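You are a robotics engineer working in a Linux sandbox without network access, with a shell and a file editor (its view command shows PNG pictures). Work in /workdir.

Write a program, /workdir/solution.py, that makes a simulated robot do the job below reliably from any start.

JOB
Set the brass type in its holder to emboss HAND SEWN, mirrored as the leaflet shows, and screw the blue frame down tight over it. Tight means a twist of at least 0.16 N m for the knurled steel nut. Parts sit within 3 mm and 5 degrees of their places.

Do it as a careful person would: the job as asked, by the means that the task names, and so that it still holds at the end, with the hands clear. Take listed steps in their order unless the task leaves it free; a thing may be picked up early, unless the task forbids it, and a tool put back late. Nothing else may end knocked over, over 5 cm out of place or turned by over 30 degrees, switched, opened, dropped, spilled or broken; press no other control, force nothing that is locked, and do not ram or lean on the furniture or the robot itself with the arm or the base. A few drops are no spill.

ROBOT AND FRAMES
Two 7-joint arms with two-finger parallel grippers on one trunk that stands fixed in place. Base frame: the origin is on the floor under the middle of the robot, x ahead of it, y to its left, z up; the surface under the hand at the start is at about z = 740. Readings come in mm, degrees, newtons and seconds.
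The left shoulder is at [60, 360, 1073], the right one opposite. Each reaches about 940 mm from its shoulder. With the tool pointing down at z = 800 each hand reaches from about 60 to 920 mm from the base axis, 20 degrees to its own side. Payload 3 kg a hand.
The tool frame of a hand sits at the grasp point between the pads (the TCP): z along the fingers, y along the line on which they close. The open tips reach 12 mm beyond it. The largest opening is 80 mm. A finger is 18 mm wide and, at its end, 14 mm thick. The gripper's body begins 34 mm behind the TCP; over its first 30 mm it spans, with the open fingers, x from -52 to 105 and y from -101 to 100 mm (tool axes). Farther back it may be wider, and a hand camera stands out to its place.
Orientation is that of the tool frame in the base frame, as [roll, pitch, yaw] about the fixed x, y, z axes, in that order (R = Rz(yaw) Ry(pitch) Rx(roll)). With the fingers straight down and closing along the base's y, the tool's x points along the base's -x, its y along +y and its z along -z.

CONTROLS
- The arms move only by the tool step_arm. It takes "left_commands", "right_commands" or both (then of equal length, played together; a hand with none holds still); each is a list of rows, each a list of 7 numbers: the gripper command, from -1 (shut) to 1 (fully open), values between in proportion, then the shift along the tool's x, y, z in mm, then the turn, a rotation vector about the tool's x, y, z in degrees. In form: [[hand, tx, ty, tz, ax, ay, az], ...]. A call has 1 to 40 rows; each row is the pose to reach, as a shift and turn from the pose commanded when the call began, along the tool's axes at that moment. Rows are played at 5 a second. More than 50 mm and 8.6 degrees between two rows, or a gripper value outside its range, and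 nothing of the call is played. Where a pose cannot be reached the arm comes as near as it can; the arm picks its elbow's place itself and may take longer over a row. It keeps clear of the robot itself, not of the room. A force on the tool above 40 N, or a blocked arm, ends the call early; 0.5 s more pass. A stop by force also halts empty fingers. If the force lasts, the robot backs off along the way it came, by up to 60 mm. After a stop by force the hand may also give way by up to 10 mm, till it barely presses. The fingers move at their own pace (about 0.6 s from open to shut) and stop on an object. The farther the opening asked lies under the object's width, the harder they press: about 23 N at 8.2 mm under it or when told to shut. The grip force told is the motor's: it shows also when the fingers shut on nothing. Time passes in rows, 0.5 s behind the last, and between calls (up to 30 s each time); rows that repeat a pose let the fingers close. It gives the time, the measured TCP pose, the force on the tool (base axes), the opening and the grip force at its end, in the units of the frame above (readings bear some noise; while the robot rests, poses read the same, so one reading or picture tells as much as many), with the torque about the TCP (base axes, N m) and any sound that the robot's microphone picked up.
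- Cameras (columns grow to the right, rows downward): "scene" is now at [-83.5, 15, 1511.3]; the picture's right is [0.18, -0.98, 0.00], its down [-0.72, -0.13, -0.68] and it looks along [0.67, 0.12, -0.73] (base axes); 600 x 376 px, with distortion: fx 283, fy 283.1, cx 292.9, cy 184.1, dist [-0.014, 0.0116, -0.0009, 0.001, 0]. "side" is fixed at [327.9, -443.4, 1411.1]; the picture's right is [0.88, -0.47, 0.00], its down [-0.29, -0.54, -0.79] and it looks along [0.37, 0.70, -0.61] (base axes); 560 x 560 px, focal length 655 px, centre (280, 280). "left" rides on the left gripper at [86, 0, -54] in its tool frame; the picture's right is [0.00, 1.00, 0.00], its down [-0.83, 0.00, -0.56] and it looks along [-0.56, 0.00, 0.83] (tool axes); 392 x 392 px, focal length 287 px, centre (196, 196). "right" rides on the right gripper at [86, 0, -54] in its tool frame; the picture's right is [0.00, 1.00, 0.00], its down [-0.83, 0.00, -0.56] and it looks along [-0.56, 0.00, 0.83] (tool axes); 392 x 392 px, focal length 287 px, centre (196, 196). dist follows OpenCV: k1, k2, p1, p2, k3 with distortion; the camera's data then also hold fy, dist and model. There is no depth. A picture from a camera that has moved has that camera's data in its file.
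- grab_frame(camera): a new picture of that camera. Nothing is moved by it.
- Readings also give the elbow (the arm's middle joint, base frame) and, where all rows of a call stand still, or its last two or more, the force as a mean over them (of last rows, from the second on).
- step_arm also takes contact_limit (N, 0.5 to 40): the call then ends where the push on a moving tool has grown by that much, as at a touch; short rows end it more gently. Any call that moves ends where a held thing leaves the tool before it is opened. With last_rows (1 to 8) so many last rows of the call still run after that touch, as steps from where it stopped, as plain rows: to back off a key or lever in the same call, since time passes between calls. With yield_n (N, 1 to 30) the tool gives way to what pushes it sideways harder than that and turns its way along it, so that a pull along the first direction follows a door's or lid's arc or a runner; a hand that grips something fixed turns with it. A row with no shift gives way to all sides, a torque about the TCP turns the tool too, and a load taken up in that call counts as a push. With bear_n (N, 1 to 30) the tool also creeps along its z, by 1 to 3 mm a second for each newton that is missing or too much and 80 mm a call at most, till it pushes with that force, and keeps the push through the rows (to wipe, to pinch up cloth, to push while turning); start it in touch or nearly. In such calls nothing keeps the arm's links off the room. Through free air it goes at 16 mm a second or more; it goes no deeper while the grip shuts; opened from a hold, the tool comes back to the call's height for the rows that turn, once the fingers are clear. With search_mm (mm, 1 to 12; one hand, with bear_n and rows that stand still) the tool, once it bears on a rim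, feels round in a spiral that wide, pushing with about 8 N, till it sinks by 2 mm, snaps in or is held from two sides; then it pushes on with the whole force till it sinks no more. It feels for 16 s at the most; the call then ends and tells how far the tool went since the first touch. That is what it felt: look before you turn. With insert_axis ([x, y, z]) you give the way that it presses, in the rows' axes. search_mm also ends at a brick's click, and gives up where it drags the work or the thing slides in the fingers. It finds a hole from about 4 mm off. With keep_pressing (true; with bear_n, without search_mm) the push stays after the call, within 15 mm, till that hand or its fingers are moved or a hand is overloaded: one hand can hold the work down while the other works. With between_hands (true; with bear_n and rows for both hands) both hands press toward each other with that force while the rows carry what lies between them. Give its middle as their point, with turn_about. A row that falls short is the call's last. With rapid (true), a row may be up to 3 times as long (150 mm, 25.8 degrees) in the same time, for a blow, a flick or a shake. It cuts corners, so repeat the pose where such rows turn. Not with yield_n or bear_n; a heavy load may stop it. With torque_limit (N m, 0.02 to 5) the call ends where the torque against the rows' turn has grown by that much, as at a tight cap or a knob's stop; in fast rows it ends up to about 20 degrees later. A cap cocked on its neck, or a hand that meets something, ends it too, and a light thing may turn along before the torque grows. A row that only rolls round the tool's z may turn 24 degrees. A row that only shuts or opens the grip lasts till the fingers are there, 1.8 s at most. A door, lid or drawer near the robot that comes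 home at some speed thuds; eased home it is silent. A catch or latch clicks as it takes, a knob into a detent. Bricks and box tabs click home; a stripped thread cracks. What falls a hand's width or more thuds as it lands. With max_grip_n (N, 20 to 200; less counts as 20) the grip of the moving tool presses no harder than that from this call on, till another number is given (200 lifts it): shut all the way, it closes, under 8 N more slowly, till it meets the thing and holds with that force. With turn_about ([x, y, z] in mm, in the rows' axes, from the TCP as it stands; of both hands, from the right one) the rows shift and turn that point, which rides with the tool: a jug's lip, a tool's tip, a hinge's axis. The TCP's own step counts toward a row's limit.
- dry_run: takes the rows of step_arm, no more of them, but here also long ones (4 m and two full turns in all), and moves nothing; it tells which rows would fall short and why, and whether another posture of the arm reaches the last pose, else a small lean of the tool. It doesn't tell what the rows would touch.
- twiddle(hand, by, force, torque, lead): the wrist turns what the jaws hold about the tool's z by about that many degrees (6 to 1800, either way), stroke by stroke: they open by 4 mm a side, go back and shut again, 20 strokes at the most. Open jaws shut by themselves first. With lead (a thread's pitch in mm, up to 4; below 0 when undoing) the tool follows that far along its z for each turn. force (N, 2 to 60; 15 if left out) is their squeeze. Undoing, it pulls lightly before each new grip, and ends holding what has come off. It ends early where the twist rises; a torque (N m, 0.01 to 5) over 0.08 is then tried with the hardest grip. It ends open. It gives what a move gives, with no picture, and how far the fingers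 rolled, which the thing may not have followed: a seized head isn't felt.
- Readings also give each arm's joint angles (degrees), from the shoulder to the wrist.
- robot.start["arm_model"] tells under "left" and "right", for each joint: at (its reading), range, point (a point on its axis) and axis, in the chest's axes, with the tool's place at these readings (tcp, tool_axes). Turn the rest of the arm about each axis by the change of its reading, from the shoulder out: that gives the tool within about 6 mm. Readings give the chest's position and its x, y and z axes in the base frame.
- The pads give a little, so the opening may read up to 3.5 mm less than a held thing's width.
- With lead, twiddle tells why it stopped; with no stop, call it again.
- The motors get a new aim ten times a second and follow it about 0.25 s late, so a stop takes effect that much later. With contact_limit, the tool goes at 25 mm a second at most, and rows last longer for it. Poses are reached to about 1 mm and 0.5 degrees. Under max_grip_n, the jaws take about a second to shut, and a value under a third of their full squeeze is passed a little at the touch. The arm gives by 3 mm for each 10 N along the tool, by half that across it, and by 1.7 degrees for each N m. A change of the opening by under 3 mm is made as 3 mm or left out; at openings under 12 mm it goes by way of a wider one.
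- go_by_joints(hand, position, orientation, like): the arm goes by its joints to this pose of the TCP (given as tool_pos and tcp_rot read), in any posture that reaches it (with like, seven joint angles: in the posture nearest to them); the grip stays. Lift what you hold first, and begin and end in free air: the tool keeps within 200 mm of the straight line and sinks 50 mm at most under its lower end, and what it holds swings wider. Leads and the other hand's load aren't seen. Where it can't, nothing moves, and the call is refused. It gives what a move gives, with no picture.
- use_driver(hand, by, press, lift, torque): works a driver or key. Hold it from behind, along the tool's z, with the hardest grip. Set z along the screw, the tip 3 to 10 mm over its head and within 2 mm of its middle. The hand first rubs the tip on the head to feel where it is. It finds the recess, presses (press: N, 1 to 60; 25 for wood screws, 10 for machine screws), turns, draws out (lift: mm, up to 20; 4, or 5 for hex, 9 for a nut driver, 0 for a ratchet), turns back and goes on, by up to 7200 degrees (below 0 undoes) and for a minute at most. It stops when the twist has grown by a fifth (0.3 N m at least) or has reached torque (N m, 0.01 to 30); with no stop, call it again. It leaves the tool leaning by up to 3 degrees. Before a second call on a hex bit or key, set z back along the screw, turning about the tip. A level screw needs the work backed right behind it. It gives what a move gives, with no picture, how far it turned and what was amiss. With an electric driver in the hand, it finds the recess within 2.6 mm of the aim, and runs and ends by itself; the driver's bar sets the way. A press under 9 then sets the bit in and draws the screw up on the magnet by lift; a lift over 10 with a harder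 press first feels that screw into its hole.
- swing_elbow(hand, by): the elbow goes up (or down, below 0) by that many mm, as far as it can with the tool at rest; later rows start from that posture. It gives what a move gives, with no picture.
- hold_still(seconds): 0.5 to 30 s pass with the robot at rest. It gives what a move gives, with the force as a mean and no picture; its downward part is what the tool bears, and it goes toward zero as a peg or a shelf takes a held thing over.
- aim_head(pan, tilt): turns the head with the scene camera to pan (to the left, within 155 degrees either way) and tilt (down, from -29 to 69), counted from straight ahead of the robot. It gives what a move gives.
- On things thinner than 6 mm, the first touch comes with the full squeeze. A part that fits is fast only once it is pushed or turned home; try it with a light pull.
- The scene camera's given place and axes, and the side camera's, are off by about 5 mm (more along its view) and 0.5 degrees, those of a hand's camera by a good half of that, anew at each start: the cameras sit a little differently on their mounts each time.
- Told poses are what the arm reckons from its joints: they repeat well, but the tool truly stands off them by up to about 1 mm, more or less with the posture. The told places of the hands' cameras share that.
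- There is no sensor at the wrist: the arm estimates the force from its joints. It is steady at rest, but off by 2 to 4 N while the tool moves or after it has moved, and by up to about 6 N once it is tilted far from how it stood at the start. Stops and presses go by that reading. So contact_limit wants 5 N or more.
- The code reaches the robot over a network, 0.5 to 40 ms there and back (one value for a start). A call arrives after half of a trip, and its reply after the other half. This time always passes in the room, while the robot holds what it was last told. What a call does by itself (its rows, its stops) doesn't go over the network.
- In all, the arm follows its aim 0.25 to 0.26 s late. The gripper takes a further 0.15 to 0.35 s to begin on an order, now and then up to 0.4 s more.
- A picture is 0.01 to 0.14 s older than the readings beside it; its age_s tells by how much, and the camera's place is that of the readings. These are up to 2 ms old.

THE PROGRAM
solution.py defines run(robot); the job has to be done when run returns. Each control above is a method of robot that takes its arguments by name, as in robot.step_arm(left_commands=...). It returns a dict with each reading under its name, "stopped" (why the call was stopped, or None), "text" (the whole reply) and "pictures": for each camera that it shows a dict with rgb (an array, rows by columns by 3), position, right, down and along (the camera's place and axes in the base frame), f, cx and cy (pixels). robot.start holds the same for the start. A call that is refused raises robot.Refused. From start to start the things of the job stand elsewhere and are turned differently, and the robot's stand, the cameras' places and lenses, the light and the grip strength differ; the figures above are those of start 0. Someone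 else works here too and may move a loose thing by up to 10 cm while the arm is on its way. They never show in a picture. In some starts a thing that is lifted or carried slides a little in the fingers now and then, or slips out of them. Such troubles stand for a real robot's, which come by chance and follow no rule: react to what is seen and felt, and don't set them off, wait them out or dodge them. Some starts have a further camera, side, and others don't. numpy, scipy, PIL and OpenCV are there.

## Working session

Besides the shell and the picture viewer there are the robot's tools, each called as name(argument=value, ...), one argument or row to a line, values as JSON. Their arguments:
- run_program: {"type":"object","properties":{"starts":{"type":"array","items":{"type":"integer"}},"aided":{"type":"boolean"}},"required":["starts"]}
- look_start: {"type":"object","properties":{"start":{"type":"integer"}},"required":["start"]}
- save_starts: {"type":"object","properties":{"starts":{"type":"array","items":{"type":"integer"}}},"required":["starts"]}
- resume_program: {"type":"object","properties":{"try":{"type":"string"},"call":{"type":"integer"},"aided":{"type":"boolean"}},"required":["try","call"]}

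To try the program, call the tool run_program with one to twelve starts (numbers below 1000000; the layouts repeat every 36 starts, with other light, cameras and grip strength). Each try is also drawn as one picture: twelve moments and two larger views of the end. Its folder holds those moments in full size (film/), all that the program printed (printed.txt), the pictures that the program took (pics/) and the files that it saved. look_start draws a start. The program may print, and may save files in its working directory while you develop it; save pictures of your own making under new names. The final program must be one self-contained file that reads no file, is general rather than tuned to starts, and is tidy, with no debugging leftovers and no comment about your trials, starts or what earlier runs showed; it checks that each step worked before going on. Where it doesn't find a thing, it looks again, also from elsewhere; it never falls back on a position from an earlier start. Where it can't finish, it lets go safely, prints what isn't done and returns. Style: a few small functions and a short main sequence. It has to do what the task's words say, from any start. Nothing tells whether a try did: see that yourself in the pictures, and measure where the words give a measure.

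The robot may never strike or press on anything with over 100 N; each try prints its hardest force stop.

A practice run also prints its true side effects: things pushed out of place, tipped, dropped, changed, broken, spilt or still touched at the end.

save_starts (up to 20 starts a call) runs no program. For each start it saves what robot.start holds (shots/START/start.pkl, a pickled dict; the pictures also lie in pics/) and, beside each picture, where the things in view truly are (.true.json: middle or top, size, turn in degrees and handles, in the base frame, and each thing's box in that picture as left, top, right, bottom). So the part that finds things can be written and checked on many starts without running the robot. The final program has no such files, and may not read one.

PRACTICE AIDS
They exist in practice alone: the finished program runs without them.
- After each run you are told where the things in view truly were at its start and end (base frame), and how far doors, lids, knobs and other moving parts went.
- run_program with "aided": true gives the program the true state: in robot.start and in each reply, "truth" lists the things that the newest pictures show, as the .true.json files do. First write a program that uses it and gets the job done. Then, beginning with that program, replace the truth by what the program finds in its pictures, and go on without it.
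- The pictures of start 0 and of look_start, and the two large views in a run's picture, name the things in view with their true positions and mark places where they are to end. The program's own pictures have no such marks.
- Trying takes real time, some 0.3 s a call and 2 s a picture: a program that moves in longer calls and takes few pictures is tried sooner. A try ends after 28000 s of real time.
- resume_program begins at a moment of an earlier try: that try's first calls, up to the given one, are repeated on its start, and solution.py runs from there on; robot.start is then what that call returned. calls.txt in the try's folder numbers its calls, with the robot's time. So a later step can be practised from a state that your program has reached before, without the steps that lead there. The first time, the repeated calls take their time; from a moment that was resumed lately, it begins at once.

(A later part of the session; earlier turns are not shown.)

run_program(
  starts=[40,41,42,45,53,56,58,66,69,37],
  aided=true,
)

```text
start 40: the program ran to its end; ended at 73 s after 79 calls; force stops 0; side effects: none; picture: runs/012_start40/film.png
truly, at the start (base frame, mm): type holder middle [763.0, 152.0, 758.0], turned -84.0 degrees; diamond type block middle [552.0, 283.0, 756.0], turned 101.0 degrees; letter n type block middle [561.0, 534.0, 756.0], turned -179.0 degrees; letter w type block middle [478.0, 359.0, 756.0], turned 118.0 degrees; letter e type block middle [510.0, -40.0, 756.0], turned -24.0 degrees; letter s type block middle [644.0, 511.0, 748.0], turned -164.0 degrees; blank space block middle [685.0, 361.0, 761.0], turned -20.0 degrees; letter d type block middle [823.0, -29.0, 749.0], turned -178.0 degrees; letter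 n type block middle [546.0, 396.0, 756.0], turned -78.0 degrees; letter a type block middle [513.0, 175.0, 756.0], turned 64.0 degrees; letter h type block middle [792.0, 429.0, 764.0], turned 167.0 degrees; diamond type block middle [504.0, 125.0, 756.0], turned 34.0 degrees; blue clamp frame middle [618.0, 145.0, 756.0], turned -86.0 degrees; knurled steel nut middle [501.0, -147.0, 745.0], turned -29.0 degrees; knurled steel nut middle [520.0, -220.0, 745.0], turned -95.0 degrees; letter b type block middle [645.0, 405.0, 764.0], turned -90.0 degrees
truly, at the end (base frame, mm): type holder middle [763.0, 152.0, 758.0], turned -84.0 degrees; diamond type block middle [552.0, 283.0, 756.0], turned 101.0 degrees; letter n type block middle [561.0, 534.0, 756.0], turned -179.0 degrees; letter w type block middle [478.0, 359.0, 756.0], turned 118.0 degrees; letter e type block middle [510.0, -40.0, 756.0], turned -24.0 degrees; letter s type block middle [644.0, 511.0, 748.0], turned -164.0 degrees; blank space block middle [685.0, 361.0, 761.0], turned -20.0 degrees; letter d type block middle [823.0, -29.0, 749.0], turned -178.0 degrees; letter n type block middle [546.0, 396.0, 756.0], turned -78.0 degrees; letter a type block middle [513.0, 175.0, 756.0], turned 64.0 degrees; letter h type block middle [792.0, 429.0, 764.0], turned 167.0 degrees; diamond type block middle [504.0, 125.0, 756.0], turned 34.0 degrees; blue clamp frame middle [618.0, 145.0, 756.0], turned -86.0 degrees; knurled steel nut middle [501.0, -147.0, 745.0], turned -29.0 degrees; knurled steel nut middle [520.0, -220.0, 745.0], turned -95.0 degrees; bare handle rod middle [665.0, -570.0, 860.0], turned -90.0 degrees

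start 41: the program ran to its end; ended at 74 s after 79 calls; force stops 0; side effects: none; picture: runs/012_start41/film.png
truly, at the start (base frame, mm): type holder middle [653.0, 100.0, 758.0], turned -90.0 degrees; diamond type block middle [653.0, 505.0, 756.0], turned -105.0 degrees; letter n type block middle [757.0, 276.0, 756.0], turned -132.0 degrees; letter w type block middle [422.0, 314.0, 756.0], turned -169.0 degrees; letter e type block middle [350.0, -141.0, 756.0], turned -100.0 degrees; letter s type block middle [673.0, 391.0, 764.0], turned -177.0 degrees; blank space block middle [805.0, 335.0, 753.0], turned -113.0 degrees; letter d type block middle [646.0, -225.0, 764.0], turned 93.0 degrees; letter n type block middle [484.0, 405.0, 748.0], turned 144.0 degrees; letter a type block middle [742.0, -164.0, 756.0], turned -165.0 degrees; letter h type block middle [444.0, -32.0, 756.0], turned 111.0 degrees; diamond type block middle [481.0, -116.0, 747.0], turned -44.0 degrees; blue clamp frame middle [515.0, 100.0, 756.0], turned -90.0 degrees; knurled steel nut middle [646.0, -155.0, 753.0], turned -161.0 degrees; knurled steel nut middle [758.0, -22.0, 745.0], turned -33.0 degrees; letter b type block middle [539.0, 354.0, 764.0], turned -89.0 degrees
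truly, at the end (base frame, mm): type holder middle [653.0, 100.0, 758.0], turned -90.0 degrees; diamond type block middle [653.0, 505.0, 756.0], turned -105.0 degrees; letter n type block middle [757.0, 276.0, 756.0], turned -132.0 degrees; letter w type block middle [422.0, 314.0, 756.0], turned -169.0 degrees; letter e type block middle [350.0, -141.0, 756.0], turned -100.0 degrees; letter s type block middle [673.0, 391.0, 764.0], turned -177.0 degrees; blank space block middle [805.0, 335.0, 753.0], turned -113.0 degrees; letter d type block middle [646.0, -225.0, 764.0], turned 93.0 degrees; letter n type block middle [484.0, 405.0, 748.0], turned 144.0 degrees; letter a type block middle [742.0, -164.0, 756.0], turned -165.0 degrees; letter h type block middle [444.0, -32.0, 756.0], turned 111.0 degrees; diamond type block middle [481.0, -116.0, 747.0], turned -44.0 degrees; blue clamp frame middle [515.0, 100.0, 756.0], turned -90.0 degrees; knurled steel nut middle [646.0, -155.0, 753.0], turned -161.0 degrees; knurled steel nut middle [758.0, -22.0, 745.0], turned -33.0 degrees; bare handle rod middle [565.0, -620.0, 860.0], turned -90.0 degrees

start 42: the program ran to its end; ended at 75 s after 79 calls; force stops 0; side effects: none; picture: runs/012_start42/film.png
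truly, at the start (base frame, mm): type holder middle [667.0, 260.0, 758.0], turned -93.0 degrees; diamond type block middle [454.0, 642.0, 756.0], turned -63.0 degrees; letter n type block middle [586.0, 578.0, 764.0], turned 35.0 degrees; letter w type block middle [817.0, 453.0, 756.0], turned -111.0 degrees; letter e type block middle [471.0, 59.0, 756.0], turned 20.0 degrees; letter s type block middle [381.0, 435.0, 756.0], turned -61.0 degrees; blank space block middle [406.0, 387.0, 753.0], turned 35.0 degrees; letter d type block middle [676.0, 108.0, 752.0], turned -26.0 degrees; letter n type block middle [738.0, 480.0, 756.0], turned -86.0 degrees; letter a type block middle [454.0, -126.0, 756.0], turned -19.0 degrees; letter h type block middle [403.0, 258.0, 756.0], turned 161.0 degrees; diamond type block middle [453.0, -59.0, 756.0], turned 156.0 degrees; blue clamp frame middle [517.0, 256.0, 756.0], turned -85.0 degrees; knurled steel nut middle [733.0, -52.0, 745.0], turned -40.0 degrees; knurled steel nut middle [742.0, 50.0, 745.0], turned -107.0 degrees; letter m type block middle [545.0, -5.0, 764.0], turned -90.0 degrees
truly, at the end (base frame, mm): type holder middle [667.0, 260.0, 758.0], turned -93.0 degrees; diamond type block middle [454.0, 642.0, 756.0], turned -63.0 degrees; letter n type block middle [586.0, 578.0, 764.0], turned 35.0 degrees; letter w type block middle [817.0, 453.0, 756.0], turned -111.0 degrees; letter e type block middle [471.0, 59.0, 756.0], turned 20.0 degrees; letter s type block middle [381.0, 435.0, 756.0], turned -61.0 degrees; blank space block middle [406.0, 387.0, 753.0], turned 35.0 degrees; letter d type block middle [676.0, 108.0, 752.0], turned -26.0 degrees; letter n type block middle [738.0, 480.0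, 756.0], turned -86.0 degrees; letter a type block middle [454.0, -126.0, 756.0], turned -19.0 degrees; letter h type block middle [403.0, 258.0, 756.0], turned 161.0 degrees; diamond type block middle [453.0, -59.0, 756.0], turned 156.0 degrees; blue clamp frame middle [517.0, 256.0, 756.0], turned -85.0 degrees; knurled steel nut middle [733.0, -52.0, 745.0], turned -40.0 degrees; knurled steel nut middle [742.0, 50.0, 745.0], turned -107.0 degrees; bare handle rod middle [565.0, -470.0, 860.0], turned -90.0 degrees

start 45: the program ran to its end; ended at 76 s after 79 calls; force stops 0; side effects: none; picture: runs/012_start45/film.png
truly, at the start (base frame, mm): type holder middle [715.0, 261.0, 758.0], turned -89.0 degrees; diamond type block middle [410.0, 458.0, 756.0], turned 153.0 degrees; letter n type block middle [593.0, 546.0, 759.0], turned 113.0 degrees; letter w type block middle [427.0, 328.0, 756.0], turned -134.0 degrees; letter e type block middle [518.0, 6.0, 756.0], turned -162.0 degrees; letter s type block middle [475.0, 596.0, 756.0], turned -123.0 degrees; blank space block middle [480.0, 337.0, 753.0], turned 73.0 degrees; letter d type block middle [656.0, -130.0, 756.0], turned -51.0 degrees; letter n type block middle [500.0, 71.0, 756.0], turned -122.0 degrees; letter a type block middle [554.0, -103.0, 756.0], turned 122.0 degrees; letter h type block middle [604.0, 125.0, 756.0], turned 85.0 degrees; diamond type block middle [748.0, -32.0, 764.0], turned 51.0 degrees; blue clamp frame middle [575.0, 303.0, 756.0], turned -92.0 degrees; knurled steel nut middle [784.0, 63.0, 745.0], turned 16.0 degrees; knurled steel nut middle [760.0, -114.0, 745.0], turned 71.0 degrees; frame rest middle [575.0, 303.0, 747.0],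 turned -92.0 degrees
truly, at the end (base frame, mm): type holder middle [715.0, 261.0, 758.0], turned -89.0 degrees; diamond type block middle [410.0, 458.0, 756.0], turned 153.0 degrees; letter n type block middle [593.0, 546.0, 759.0], turned 113.0 degrees; letter w type block middle [427.0, 328.0, 756.0], turned -134.0 degrees; letter e type block middle [518.0, 6.0, 756.0], turned -162.0 degrees; letter s type block middle [475.0, 596.0, 756.0], turned -123.0 degrees; blank space block middle [480.0, 337.0, 753.0], turned 73.0 degrees; letter d type block middle [656.0, -130.0, 756.0], turned -51.0 degrees; letter n type block middle [500.0, 71.0, 756.0], turned -122.0 degrees; letter a type block middle [554.0, -103.0, 756.0], turned 122.0 degrees; letter h type block middle [604.0, 125.0, 756.0], turned 85.0 degrees; diamond type block middle [748.0, -32.0, 764.0], turned 51.0 degrees; blue clamp frame middle [575.0, 303.0, 756.0], turned -92.0 degrees; knurled steel nut middle [784.0, 63.0, 745.0], turned 16.0 degrees; knurled steel nut middle [760.0, -114.0, 745.0], turned 71.0 degrees; bare handle rod middle [615.0, -470.0, 860.0], turned -90.0 degrees

start 53: the program crashed; ended at 0 s after 1 calls; force stops 0; side effects: none; picture: runs/012_start53/film.png
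truly, at the start (base frame, mm): type holder middle [774.0, 152.0, 758.0], turned -91.0 degrees; diamond type block middle [475.0, 505.0, 756.0], turned -140.0 degrees; letter n type block middle [824.0, 335.0, 756.0], turned 175.0 degrees; letter w type block middle [913.0, 429.0, 756.0], turned 106.0 degrees; letter e type block middle [889.0, -110.0, 756.0], turned 47.0 degrees; letter s type block middle [523.0, 491.0, 756.0], turned 125.0 degrees; blank space block middle [425.0, 303.0, 753.0], turned -63.0 degrees; letter d type block middle [601.0, -223.0, 756.0], turned -7.0 degrees; letter n type block middle [698.0, 392.0, 764.0], turned 83.0 degrees; letter a type block middle [505.0, -66.0, 756.0], turned -32.0 degrees; letter h type block middle [515.0, 361.0, 756.0], turned 13.0 degrees; diamond type block middle [837.0, -64.0, 756.0], turned 16.0 degrees; blue clamp frame middle [592.0, 161.0, 756.0], turned -86.0 degrees; knurled steel nut middle [508.0, 220.0, 745.0], turned 110.0 degrees; knurled steel nut middle [770.0, -182.0, 750.0], turned -45.0 degrees; letter t type block middle [679.0, -98.0, 764.0], turned -93.0 degrees
truly, at the end (base frame, mm): type holder middle [774.0, 152.0, 758.0], turned -91.0 degrees; diamond type block middle [475.0, 505.0, 756.0], turned -140.0 degrees; letter n type block middle [824.0, 335.0, 756.0], turned 175.0 degrees; letter w type block middle [913.0, 429.0, 756.0], turned 106.0 degrees; letter e type block middle [889.0, -110.0, 756.0], turned 47.0 degrees; letter s type block middle [523.0, 491.0, 756.0], turned 125.0 degrees; blank space block middle [425.0, 303.0, 753.0], turned -63.0 degrees; letter d type block middle [601.0, -223.0, 756.0], turned -7.0 degrees; letter n type block middle [698.0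, 392.0, 764.0], turned 83.0 degrees; letter a type block middle [505.0, -66.0, 756.0], turned -32.0 degrees; letter h type block middle [515.0, 361.0, 756.0], turned 13.0 degrees; diamond type block middle [837.0, -64.0, 756.0], turned 16.0 degrees; blue clamp frame middle [592.0, 161.0, 756.0], turned -86.0 degrees; knurled steel nut middle [508.0, 220.0, 745.0], turned 110.0 degrees; knurled steel nut middle [770.0, -182.0, 750.0], turned -45.0 degrees; letter t type block middle [679.0, -98.0, 764.0], turned -93.0 degrees
Traceback (most recent call last):
  File "solution.py", line 175, in run
    L.travel(L.rest)
    ~~~~~~~~^^^^^^^^
  File "solution.py", line 149, in travel
    stopped = self.play(self.route(goal) + [goal] * 2)
  File "solution.py", line 140, in play
    reply = self.robot.step_arm(**self.rows(part), **options)
Refused: 1.0025 is not a number from -1 to 1

start 56: the program ran to its end; ended at 70 s after 75 calls; force stops 0; side effects: none; picture: runs/012_start56/film.png
truly, at the start (base frame, mm): type holder middle [742.0, 156.0, 758.0], turned -91.0 degrees; diamond type block middle [573.0, 413.0, 756.0], turned 62.0 degrees; letter n type block middle [511.0, 285.0, 756.0], turned -163.0 degrees; letter w type block middle [744.0, 394.0, 764.0], turned -45.0 degrees; letter e type block middle [505.0, -137.0, 756.0], turned 0.0 degrees; letter s type block middle [824.0, 430.0, 752.0], turned 97.0 degrees; blank space block middle [688.0, 536.0, 753.0], turned 53.0 degrees; letter d type block middle [630.0, -243.0, 756.0], turned 123.0 degrees; letter n type block middle [785.0, 537.0, 756.0], turned -50.0 degrees; letter a type block middle [851.0, -7.0, 756.0], turned -79.0 degrees; letter h type block middle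 [638.0, 289.0, 756.0], turned -172.0 degrees; diamond type block middle [435.0, 78.0, 756.0], turned -139.0 degrees; blue clamp frame middle [569.0, 180.0, 756.0], turned -90.0 degrees; knurled steel nut middle [696.0, -220.0, 745.0], turned 154.0 degrees; knurled steel nut middle [541.0, -67.0, 745.0], turned 48.0 degrees; letter b type block middle [651.0, 405.0, 764.0], turned -89.0 degrees
truly, at the end (base frame, mm): type holder middle [742.0, 156.0, 758.0], turned -91.0 degrees; diamond type block middle [573.0, 413.0, 756.0], turned 62.0 degrees; letter n type block middle [511.0, 285.0, 756.0], turned -163.0 degrees; letter w type block middle [744.0, 394.0, 764.0], turned -45.0 degrees; letter e type block middle [505.0, -137.0, 756.0], turned 0.0 degrees; letter s type block middle [824.0, 430.0, 752.0], turned 97.0 degrees; blank space block middle [688.0, 536.0, 753.0], turned 53.0 degrees; letter d type block middle [630.0, -243.0, 756.0], turned 123.0 degrees; letter n type block middle [785.0, 537.0, 756.0], turned -50.0 degrees; letter a type block middle [851.0, -7.0, 756.0], turned -79.0 degrees; letter h type block middle [638.0, 289.0, 756.0], turned -172.0 degrees; diamond type block middle [435.0, 78.0, 756.0], turned -139.0 degrees; blue clamp frame middle [569.0, 180.0, 756.0], turned -90.0 degrees; knurled steel nut middle [696.0, -220.0, 745.0], turned 154.0 degrees; knurled steel nut middle [541.0, -67.0, 745.0], turned 48.0 degrees; bare handle rod middle [665.0, -570.0, 860.0], turned -90.0 degrees

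start 58: the program ran to its end; ended at 77 s after 83 calls; force stops 0; side effects: none; picture: runs/012_start58/film.png
truly, at the start (base frame, mm): type holder middle [637.0, 103.0, 758.0], turned -89.0 degrees; diamond type block middle [395.0, 296.0, 756.0], turned -125.0 degrees; letter n type block middle [616.0, 526.0, 756.0], turned 43.0 degrees; letter w type block middle [641.0, 453.0, 759.0], turned -170.0 degrees; letter e type block middle [716.0, -169.0, 760.0], turned 113.0 degrees; letter s type block middle [394.0, 121.0, 756.0], turned 170.0 degrees; blank space block middle [767.0, 368.0, 753.0], turned 12.0 degrees; letter d type block middle [400.0, 27.0, 756.0], turned 93.0 degrees; letter n type block middle [521.0, 411.0, 764.0], turned -60.0 degrees; letter a type block middle [446.0, 143.0, 756.0], turned -71.0 degrees; letter h type block middle [407.0, 398.0, 756.0], turned -61.0 degrees; diamond type block middle [466.0, -103.0, 756.0], turned 38.0 degrees; blue clamp frame middle [515.0, 100.0, 756.0], turned -90.0 degrees; knurled steel nut middle [759.0, -165.0, 745.0], turned -55.0 degrees; knurled steel nut middle [649.0, -228.0, 753.0], turned -143.0 degrees; letter b type block middle [533.0, 360.0, 764.0], turned -91.0 degrees
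truly, at the end (base frame, mm): type holder middle [637.0, 103.0, 758.0], turned -89.0 degrees; diamond type block middle [395.0, 296.0, 756.0], turned -125.0 degrees; letter n type block middle [616.0, 526.0, 756.0], turned 43.0 degrees; letter w type block middle [641.0, 453.0, 759.0], turned -170.0 degrees; letter e type block middle [716.0, -169.0, 760.0], turned 113.0 degrees; letter s type block middle [394.0, 121.0, 756.0], turned 170.0 degrees; blank space block middle [767.0, 368.0, 753.0], turned 12.0 degrees; letter d type block middle [400.0, 27.0, 756.0], turned 93.0 degrees; letter n type block middle [521.0, 411.0, 764.0], turned -60.0 degrees; letter a type block middle [446.0, 143.0, 756.0], turned -71.0 degrees; letter h type block middle [407.0, 398.0, 756.0], turned -61.0 degrees; diamond type block middle [466.0, -103.0, 756.0], turned 38.0 degrees; blue clamp frame middle [515.0, 100.0, 756.0], turned -90.0 degrees; knurled steel nut middle [759.0, -165.0, 745.0], turned -55.0 degrees; knurled steel nut middle [649.0, -228.0, 753.0], turned -143.0 degrees; bare handle rod middle [565.0, -620.0, 860.0], turned -90.0 degrees

start 66: the program ran to its end; ended at 74 s after 79 calls; force stops 0; side effects: none; picture: runs/012_start66/film.png
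truly, at the start (base frame, mm): type holder middle [637.0, 102.0, 758.0], turned -92.0 degrees; diamond type block middle [644.0, 298.0, 764.0], turned -162.0 degrees; letter n type block middle [451.0, 280.0, 756.0], turned -104.0 degrees; letter w type block middle [572.0, 497.0, 756.0], turned 110.0 degrees; letter e type block middle [534.0, -111.0, 764.0], turned -99.0 degrees; letter s type block middle [750.0, 163.0, 756.0], turned -99.0 degrees; blank space block middle [502.0, 310.0, 757.0], turned 115.0 degrees; letter d type block middle [550.0, -289.0, 756.0], turned -41.0 degrees; letter n type block middle [379.0, 356.0, 756.0], turned 79.0 degrees; letter a type block middle [586.0, -113.0, 764.0], turned 120.0 degrees; letter h type block middle [730.0, 486.0, 756.0], turned 59.0 degrees; diamond type block middle [761.0, -271.0, 756.0], turned 114.0 degrees; blue clamp frame middle [510.0, 83.0, 756.0], turned -94.0 degrees; knurled steel nut middle [408.0, 166.0, 745.0], turned 88.0 degrees; knurled steel nut middle [698.0, -222.0, 745.0], turned 75.0 degrees; letter t type block middle [531.0, -172.0, 764.0], turned -85.0 degrees
truly, at the end (base frame, mm): type holder middle [637.0, 102.0, 758.0], turned -92.0 degrees; diamond type block middle [644.0, 298.0, 764.0], turned -162.0 degrees; letter n type block middle [451.0, 280.0, 756.0], turned -104.0 degrees; letter w type block middle [572.0, 497.0, 756.0], turned 110.0 degrees; letter e type block middle [534.0, -111.0, 764.0], turned -99.0 degrees; letter s type block middle [750.0, 163.0, 756.0], turned -99.0 degrees; blank space block middle [502.0, 310.0, 757.0], turned 115.0 degrees; letter d type block middle [550.0, -289.0, 756.0], turned -41.0 degrees; letter n type block middle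 [379.0, 356.0, 756.0], turned 79.0 degrees; letter a type block middle [586.0, -113.0, 764.0], turned 120.0 degrees; letter h type block middle [730.0, 486.0, 756.0], turned 59.0 degrees; diamond type block middle [761.0, -271.0, 756.0], turned 114.0 degrees; blue clamp frame middle [510.0, 83.0, 756.0], turned -94.0 degrees; knurled steel nut middle [408.0, 166.0, 745.0], turned 88.0 degrees; knurled steel nut middle [698.0, -222.0, 745.0], turned 75.0 degrees; bare handle rod middle [565.0, -620.0, 860.0], turned -90.0 degrees

start 69: the program ran to its end; ended at 77 s after 79 calls; force stops 0; side effects: none; picture: runs/012_start69/film.png
truly, at the start (base frame, mm): type holder middle [413.0, 183.0, 758.0], turned 85.0 degrees; diamond type block middle [796.0, 279.0, 756.0], turned 158.0 degrees; letter n type block middle [636.0, 309.0, 756.0], turned -21.0 degrees; letter w type block middle [803.0, 531.0, 756.0], turned -77.0 degrees; letter e type block middle [756.0, 179.0, 756.0], turned 134.0 degrees; letter s type block middle [714.0, 629.0, 756.0], turned 49.0 degrees; blank space block middle [684.0, 303.0, 753.0], turned -9.0 degrees; letter d type block middle [628.0, 187.0, 756.0], turned -27.0 degrees; letter n type block middle [478.0, 473.0, 756.0], turned -140.0 degrees; letter a type block middle [457.0, 7.0, 756.0], turned -86.0 degrees; letter h type block middle [733.0, 267.0, 756.0], turned 15.0 degrees; diamond type block middle [561.0, 49.0, 756.0], turned 101.0 degrees; blue clamp frame middle [556.0, 221.0, 756.0], turned -94.0 degrees; knurled steel nut middle [642.0, -31.0, 753.0], turned 12.0 degrees; knurled steel nut middle [807.0, 140.0, 745.0], turned 35.0 degrees; letter m type block middle [656.0,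 26.0, 764.0], turned -93.0 degrees
truly, at the end (base frame, mm): type holder middle [413.0, 183.0, 758.0], turned 85.0 degrees; diamond type block middle [796.0, 279.0, 756.0], turned 158.0 degrees; letter n type block middle [636.0, 309.0, 756.0], turned -21.0 degrees; letter w type block middle [803.0, 531.0, 756.0], turned -77.0 degrees; letter e type block middle [756.0, 179.0, 756.0], turned 134.0 degrees; letter s type block middle [714.0, 629.0, 756.0], turned 49.0 degrees; blank space block middle [684.0, 303.0, 753.0], turned -9.0 degrees; letter d type block middle [628.0, 187.0, 756.0], turned -27.0 degrees; letter n type block middle [478.0, 473.0, 756.0], turned -140.0 degrees; letter a type block middle [457.0, 7.0, 756.0], turned -86.0 degrees; letter h type block middle [733.0, 267.0, 756.0], turned 15.0 degrees; diamond type block middle [561.0, 49.0, 756.0], turned 101.0 degrees; blue clamp frame middle [556.0, 221.0, 756.0], turned -94.0 degrees; knurled steel nut middle [642.0, -31.0, 753.0], turned 12.0 degrees; knurled steel nut middle [807.0, 140.0, 745.0], turned 35.0 degrees; bare handle rod middle [615.0, -470.0, 860.0], turned -90.0 degrees

start 37: the program ran to its end; ended at 77 s after 79 calls; force stops 0; side effects: none; picture: runs/012_start37/film.png
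truly, at the start (base frame, mm): type holder middle [703.0, 200.0, 758.0], turned -90.0 degrees; diamond type block middle [450.0, 182.0, 756.0], turned 54.0 degrees; letter n type block middle [810.0, 305.0, 756.0], turned 49.0 degrees; letter w type block middle [710.0, 402.0, 764.0], turned -13.0 degrees; letter e type block middle [822.0, 191.0, 756.0], turned 57.0 degrees; letter s type block middle [439.0, 311.0, 756.0], turned -31.0 degrees; blank space block middle [678.0, 524.0, 761.0], turned 164.0 degrees; letter d type block middle [571.0, -94.0, 756.0], turned 94.0 degrees; letter n type block middle [578.0, 409.0, 764.0], turned 63.0 degrees; letter a type block middle [755.0, -77.0, 764.0], turned 163.0 degrees; letter h type block middle [488.0, 112.0, 756.0], turned -161.0 degrees; diamond type block middle [393.0, 34.0, 756.0], turned 53.0 degrees; blue clamp frame middle [585.0, 219.0, 756.0], turned -90.0 degrees; knurled steel nut middle [627.0, -151.0, 753.0], turned 74.0 degrees; knurled steel nut middle [479.0, 52.0, 745.0], turned 57.0 degrees; letter b type block middle [595.0, 455.0, 764.0], turned -90.0 degrees
truly, at the end (base frame, mm): type holder middle [703.0, 200.0, 758.0], turned -90.0 degrees; diamond type block middle [450.0, 182.0, 756.0], turned 54.0 degrees; letter n type block middle [810.0, 305.0, 756.0], turned 49.0 degrees; letter w type block middle [710.0, 402.0, 764.0], turned -13.0 degrees; letter e type block middle [822.0, 191.0, 756.0], turned 57.0 degrees; letter s type block middle [439.0, 311.0, 756.0], turned -31.0 degrees; blank space block middle [678.0, 524.0, 761.0], turned 164.0 degrees; letter d type block middle [571.0, -94.0, 756.0], turned 94.0 degrees; letter n type block middle [578.0, 409.0,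 764.0], turned 63.0 degrees; letter a type block middle [755.0, -77.0, 764.0], turned 163.0 degrees; letter h type block middle [488.0, 112.0, 756.0], turned -161.0 degrees; diamond type block middle [393.0, 34.0, 756.0], turned 53.0 degrees; blue clamp frame middle [585.0, 219.0, 756.0], turned -90.0 degrees; knurled steel nut middle [627.0, -151.0, 753.0], turned 74.0 degrees; knurled steel nut middle [479.0, 52.0, 745.0], turned 57.0 degrees; bare handle rod middle [615.0, -520.0, 860.0], turned -90.0 degrees
```

```bash
cd /workdir; ls runs | tail -10 | tr '\n' ' '
```

```text
012_start37 012_start40 012_start41 012_start42 012_start45 012_start53 012_start56 012_start58 012_start66 012_start69 
```

```bash
cd /workdir && ls && ls src runs && cat src/a_base.py src/d_arm.py collect.py
```

```text
ba.py
ba0.pkl
collect.py
geo.py
lib0.py
mont.py
ov.py
ov.txt
pics
runs
shots
solution.py
src
start0
v
runs:
003_start0
004_start0
005_start0
006_start0
007_start0
008_start0
009_start0
010_start0
011_start0
012_start37
012_start40
012_start41
012_start42
012_start45
012_start53
012_start56
012_start58
012_start66
012_start69

src:
a_base.py
d_arm.py
"""Sets brass type to emboss HAND SEWN and screws the blue frame down over it.

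Lengths are in mm, angles in degrees, and poses are 4 x 4 matrices in the robot's base frame.
The left hand assembles; the right hand fetches what the left one cannot reach.
"""
from dataclasses import dataclass, field
from itertools import product

import cv2
import numpy as np
from scipy.spatial.transform import Rotation

TABLE = 740.0
TRAVEL = TABLE + 96                     # height of the TCP at which a load clears everything on the table


class Trouble(Exception):
    """A step did not work."""


# ---------------------------------------------------------------- poses

def shift(x=0.0, y=0.0, z=0.0):
    pose = np.eye(4)
    pose[:3, 3] = x, y, z
    return pose


def turn(x=0.0, y=0.0, z=0.0):
    """The rotation by the rotation vector (x, y, z)."""
    pose = np.eye(4)
    pose[:3, :3] = cv2.Rodrigues(np.radians([x, y, z], dtype=float))[0]
    return pose


def at(position, pose):
    """The orientation of pose, at another position."""
    pose = pose.copy()
    pose[:3, 3] = position
    return pose


def inv(pose):
    return np.linalg.inv(pose)


def apply(pose, points):
    return np.asarray(points, float) @ pose[:3, :3].T + pose[:3, 3]


def rotvec(pose):
    return Rotation.from_matrix(pose[:3, :3]).as_rotvec(degrees=True)


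def unit(vectors):
    return vectors / (np.linalg.norm(vectors, axis=-1, keepdims=True) + 1e-12)


def gap(a, b):
    """The distance between the positions of two poses."""
    return np.linalg.norm(a[:3, 3] - b[:3, 3])


def heading(vector):
    return np.degrees(np.arctan2(vector[1], vector[0]))


def wrap(angle):
    return (angle + 180) % 360 - 180


def tilt(pose):
    """The angle between the z axis of a pose and straight up."""
    return np.degrees(np.arccos(np.clip(pose[2, 2], -1, 1)))


def grid(*axes):
    return np.stack(np.meshgrid(*axes, indexing="ij"), -1).reshape(-1, len(axes)).astype(float)


DOWN = turn(y=180)                      # fingers down, camera toward the robot

# ---------------------------------------------------------------- arms

class Arm:
    """One arm with its gripper and its camera."""

    def __init__(self, robot, name):
        self.robot, self.name = robot, name
        self.side = 1 if name == "left" else -1
        self.shoulder = np.add(robot.start["chest position"], robot.start["arm_model"][name]["point"][0])
        self.rest = shift(380, self.side * 520, TABLE + 260) @ DOWN
        self.lens = np.eye(4)           # from the camera's told place to its true one
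        self.read(robot.start)
        self.aim, self.opening = self.pose, self.width

    def read(self, reply):
        self.pose = shift(*reply[self.name + "_tool_pos"])
        self.pose[:3, :3] = Rotation.from_euler("xyz", reply[self.name + "_tcp_rot"], degrees=True).as_matrix()
        self.force = np.array(reply[self.name + "_contact_force"])
        self.width = reply[self.name + "_gripper_width"]

    def yaw(self, pose):
        """The tool's heading, counted so that it runs through the wrist's range without a jump."""
        middle = heading(pose[:3, 3] - self.shoulder) - self.side * 45
        level = pose @ DOWN
        return middle + wrap(heading([level[0, 0] + level[1, 1], level[1, 0] - level[0, 1]]) - middle)

    def reaches(self, pose):
        flange = apply(pose, [0, 0, -207]) - self.shoulder
        wrist = flange - 88 * unit(flange - pose[:3, 2] * (flange @ pose[:3, 2]))
        roll = self.side * (self.yaw(pose) - heading(pose[:3, 3] - self.shoulder))
        return 235 < np.linalg.norm(wrist) < 700 and -195 < roll < 108

    def path(self, start, goal, step=45.0):
        """Poses from start to goal, one for each row."""
        yaws = np.array([self.yaw(start), self.yaw(goal)])
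        leans = np.array([rotvec(turn(z=-yaw) @ pose @ DOWN) for yaw, pose in zip(yaws, (start, goal))])
        angle = np.hypot(yaws[1] - yaws[0], np.linalg.norm(leans[1] - leans[0]) * 1.3)
        count = int(max(gap(start, goal) / step, angle / 8)) + 1
        mixes = [np.array([1 - k / count, k / count]) for k in range(1, count + 1)]
        return [at(mix @ [start[:3, 3], goal[:3, 3]], turn(z=mix @ yaws) @ turn(*mix @ leans) @ DOWN) for mix in mixes]

    def route(self, goal):
        """A path up to the travel height, across, and on to goal."""
        height = max(TRAVEL, min(self.aim[2, 3], goal[2, 3]))
        stops = [self.aim] + [at([*pose[:2, 3], max(height, pose[2, 3])], pose) for pose in (self.aim, goal)] + [goal]
        legs = [(a, b) for a, b in zip(stops, stops[1:]) if not np.allclose(a, b, atol=0.01)]
        return [pose for a, b in legs for pose in self.path(a, b)] or [goal]

    def rows(self, poses):
        moves = [inv(self.aim) @ pose for pose in poses]
        rows = [[self.opening / 40 - 1, *move[:3, 3], *rotvec(move)] for move in moves]
        return {self.name + "_commands": np.array(rows).tolist()}

    def play(self, poses, **options):
        """Follows the poses, and returns why the arm stopped, if it did."""
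        for first in range(0, len(poses), 20):
            part = poses[first:first + 20]
            reply = self.robot.step_arm(**self.rows(part), **options)
            self.read(reply)
            if reply["stopped"] or gap(self.pose, part[-1]) > 12:
                self.aim = self.pose
                return reply["stopped"] or "fell short"
            self.aim = part[-1]
        return None

    def travel(self, goal):
        stopped = self.play(self.route(goal) + [goal] * 2)
        if stopped:
            raise Trouble(f"the {self.name} arm did not get there: {stopped}")

    def look(self):
        return View(self.robot.grab_frame(camera=self.name)["pictures"][self.name], self)

import pickle
PICS=[]
def View(p,arm):
    p=dict(p); p.update(tcp=arm.pose,w=arm.width,arm=arm.name); return p
def run(robot):
    L,R=Arm(robot,'left'),Arm(robot,'right')
    truth={}
    def snap(a,tag):
        r=robot.grab_frame(camera=a.name); p=View(r['pictures'][a.name],a); p['tag']=tag; PICS.append(p)
        for t in r['truth']: truth[(t['name'],tuple(t['centre']))]=t
    for t in robot.start['truth']: truth[(t['name'],tuple(t['centre']))]=t
    def views(a,c):
        az=heading(np.array(c)-a.shoulder)
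        for pitch in (0,15,30):
            for dy in (0,-35,35,-70,70):
                F=shift(c[0],c[1],TABLE+16)@turn(z=az+dy)@turn(y=-pitch)
                ps=[F@shift(36,-25,80)@DOWN,F@shift(-34,25,80)@DOWN]
                if all(a.reaches(p) and p[0,3]<hx+175 for p in ps): return ps
    hx=[t for t in truth.values() if 'frame' in t['name']][0]['centre'][0]+80
    L.travel(L.rest)
    for a,o,ys in ((R,L,(60,-180)),(L,R,(540,300))):
        for x,y in ((606,ys[0]),(400,ys[0]),(400,ys[1]),(606,ys[1])):
            a.travel(shift(x,y,1000)@DOWN); snap(a,'survey')
        k=0
        for key,t in sorted(truth.items(),key=lambda kv:-a.side*kv[0][1][1]):
            if not('block' in t['name'] or 'nut' in t['name']) or (t['centre'][1]>100)!=(a is L): continue
            ps=views(a,t['centre'])
            if ps is None: continue
            for p in ps:
                try: a.travel(p)
                except Trouble as e: print(e,key)
                snap(a,key)
        a.travel(a.rest)
    pickle.dump((PICS,list(truth.values())),open('data.pkl','wb'))
```

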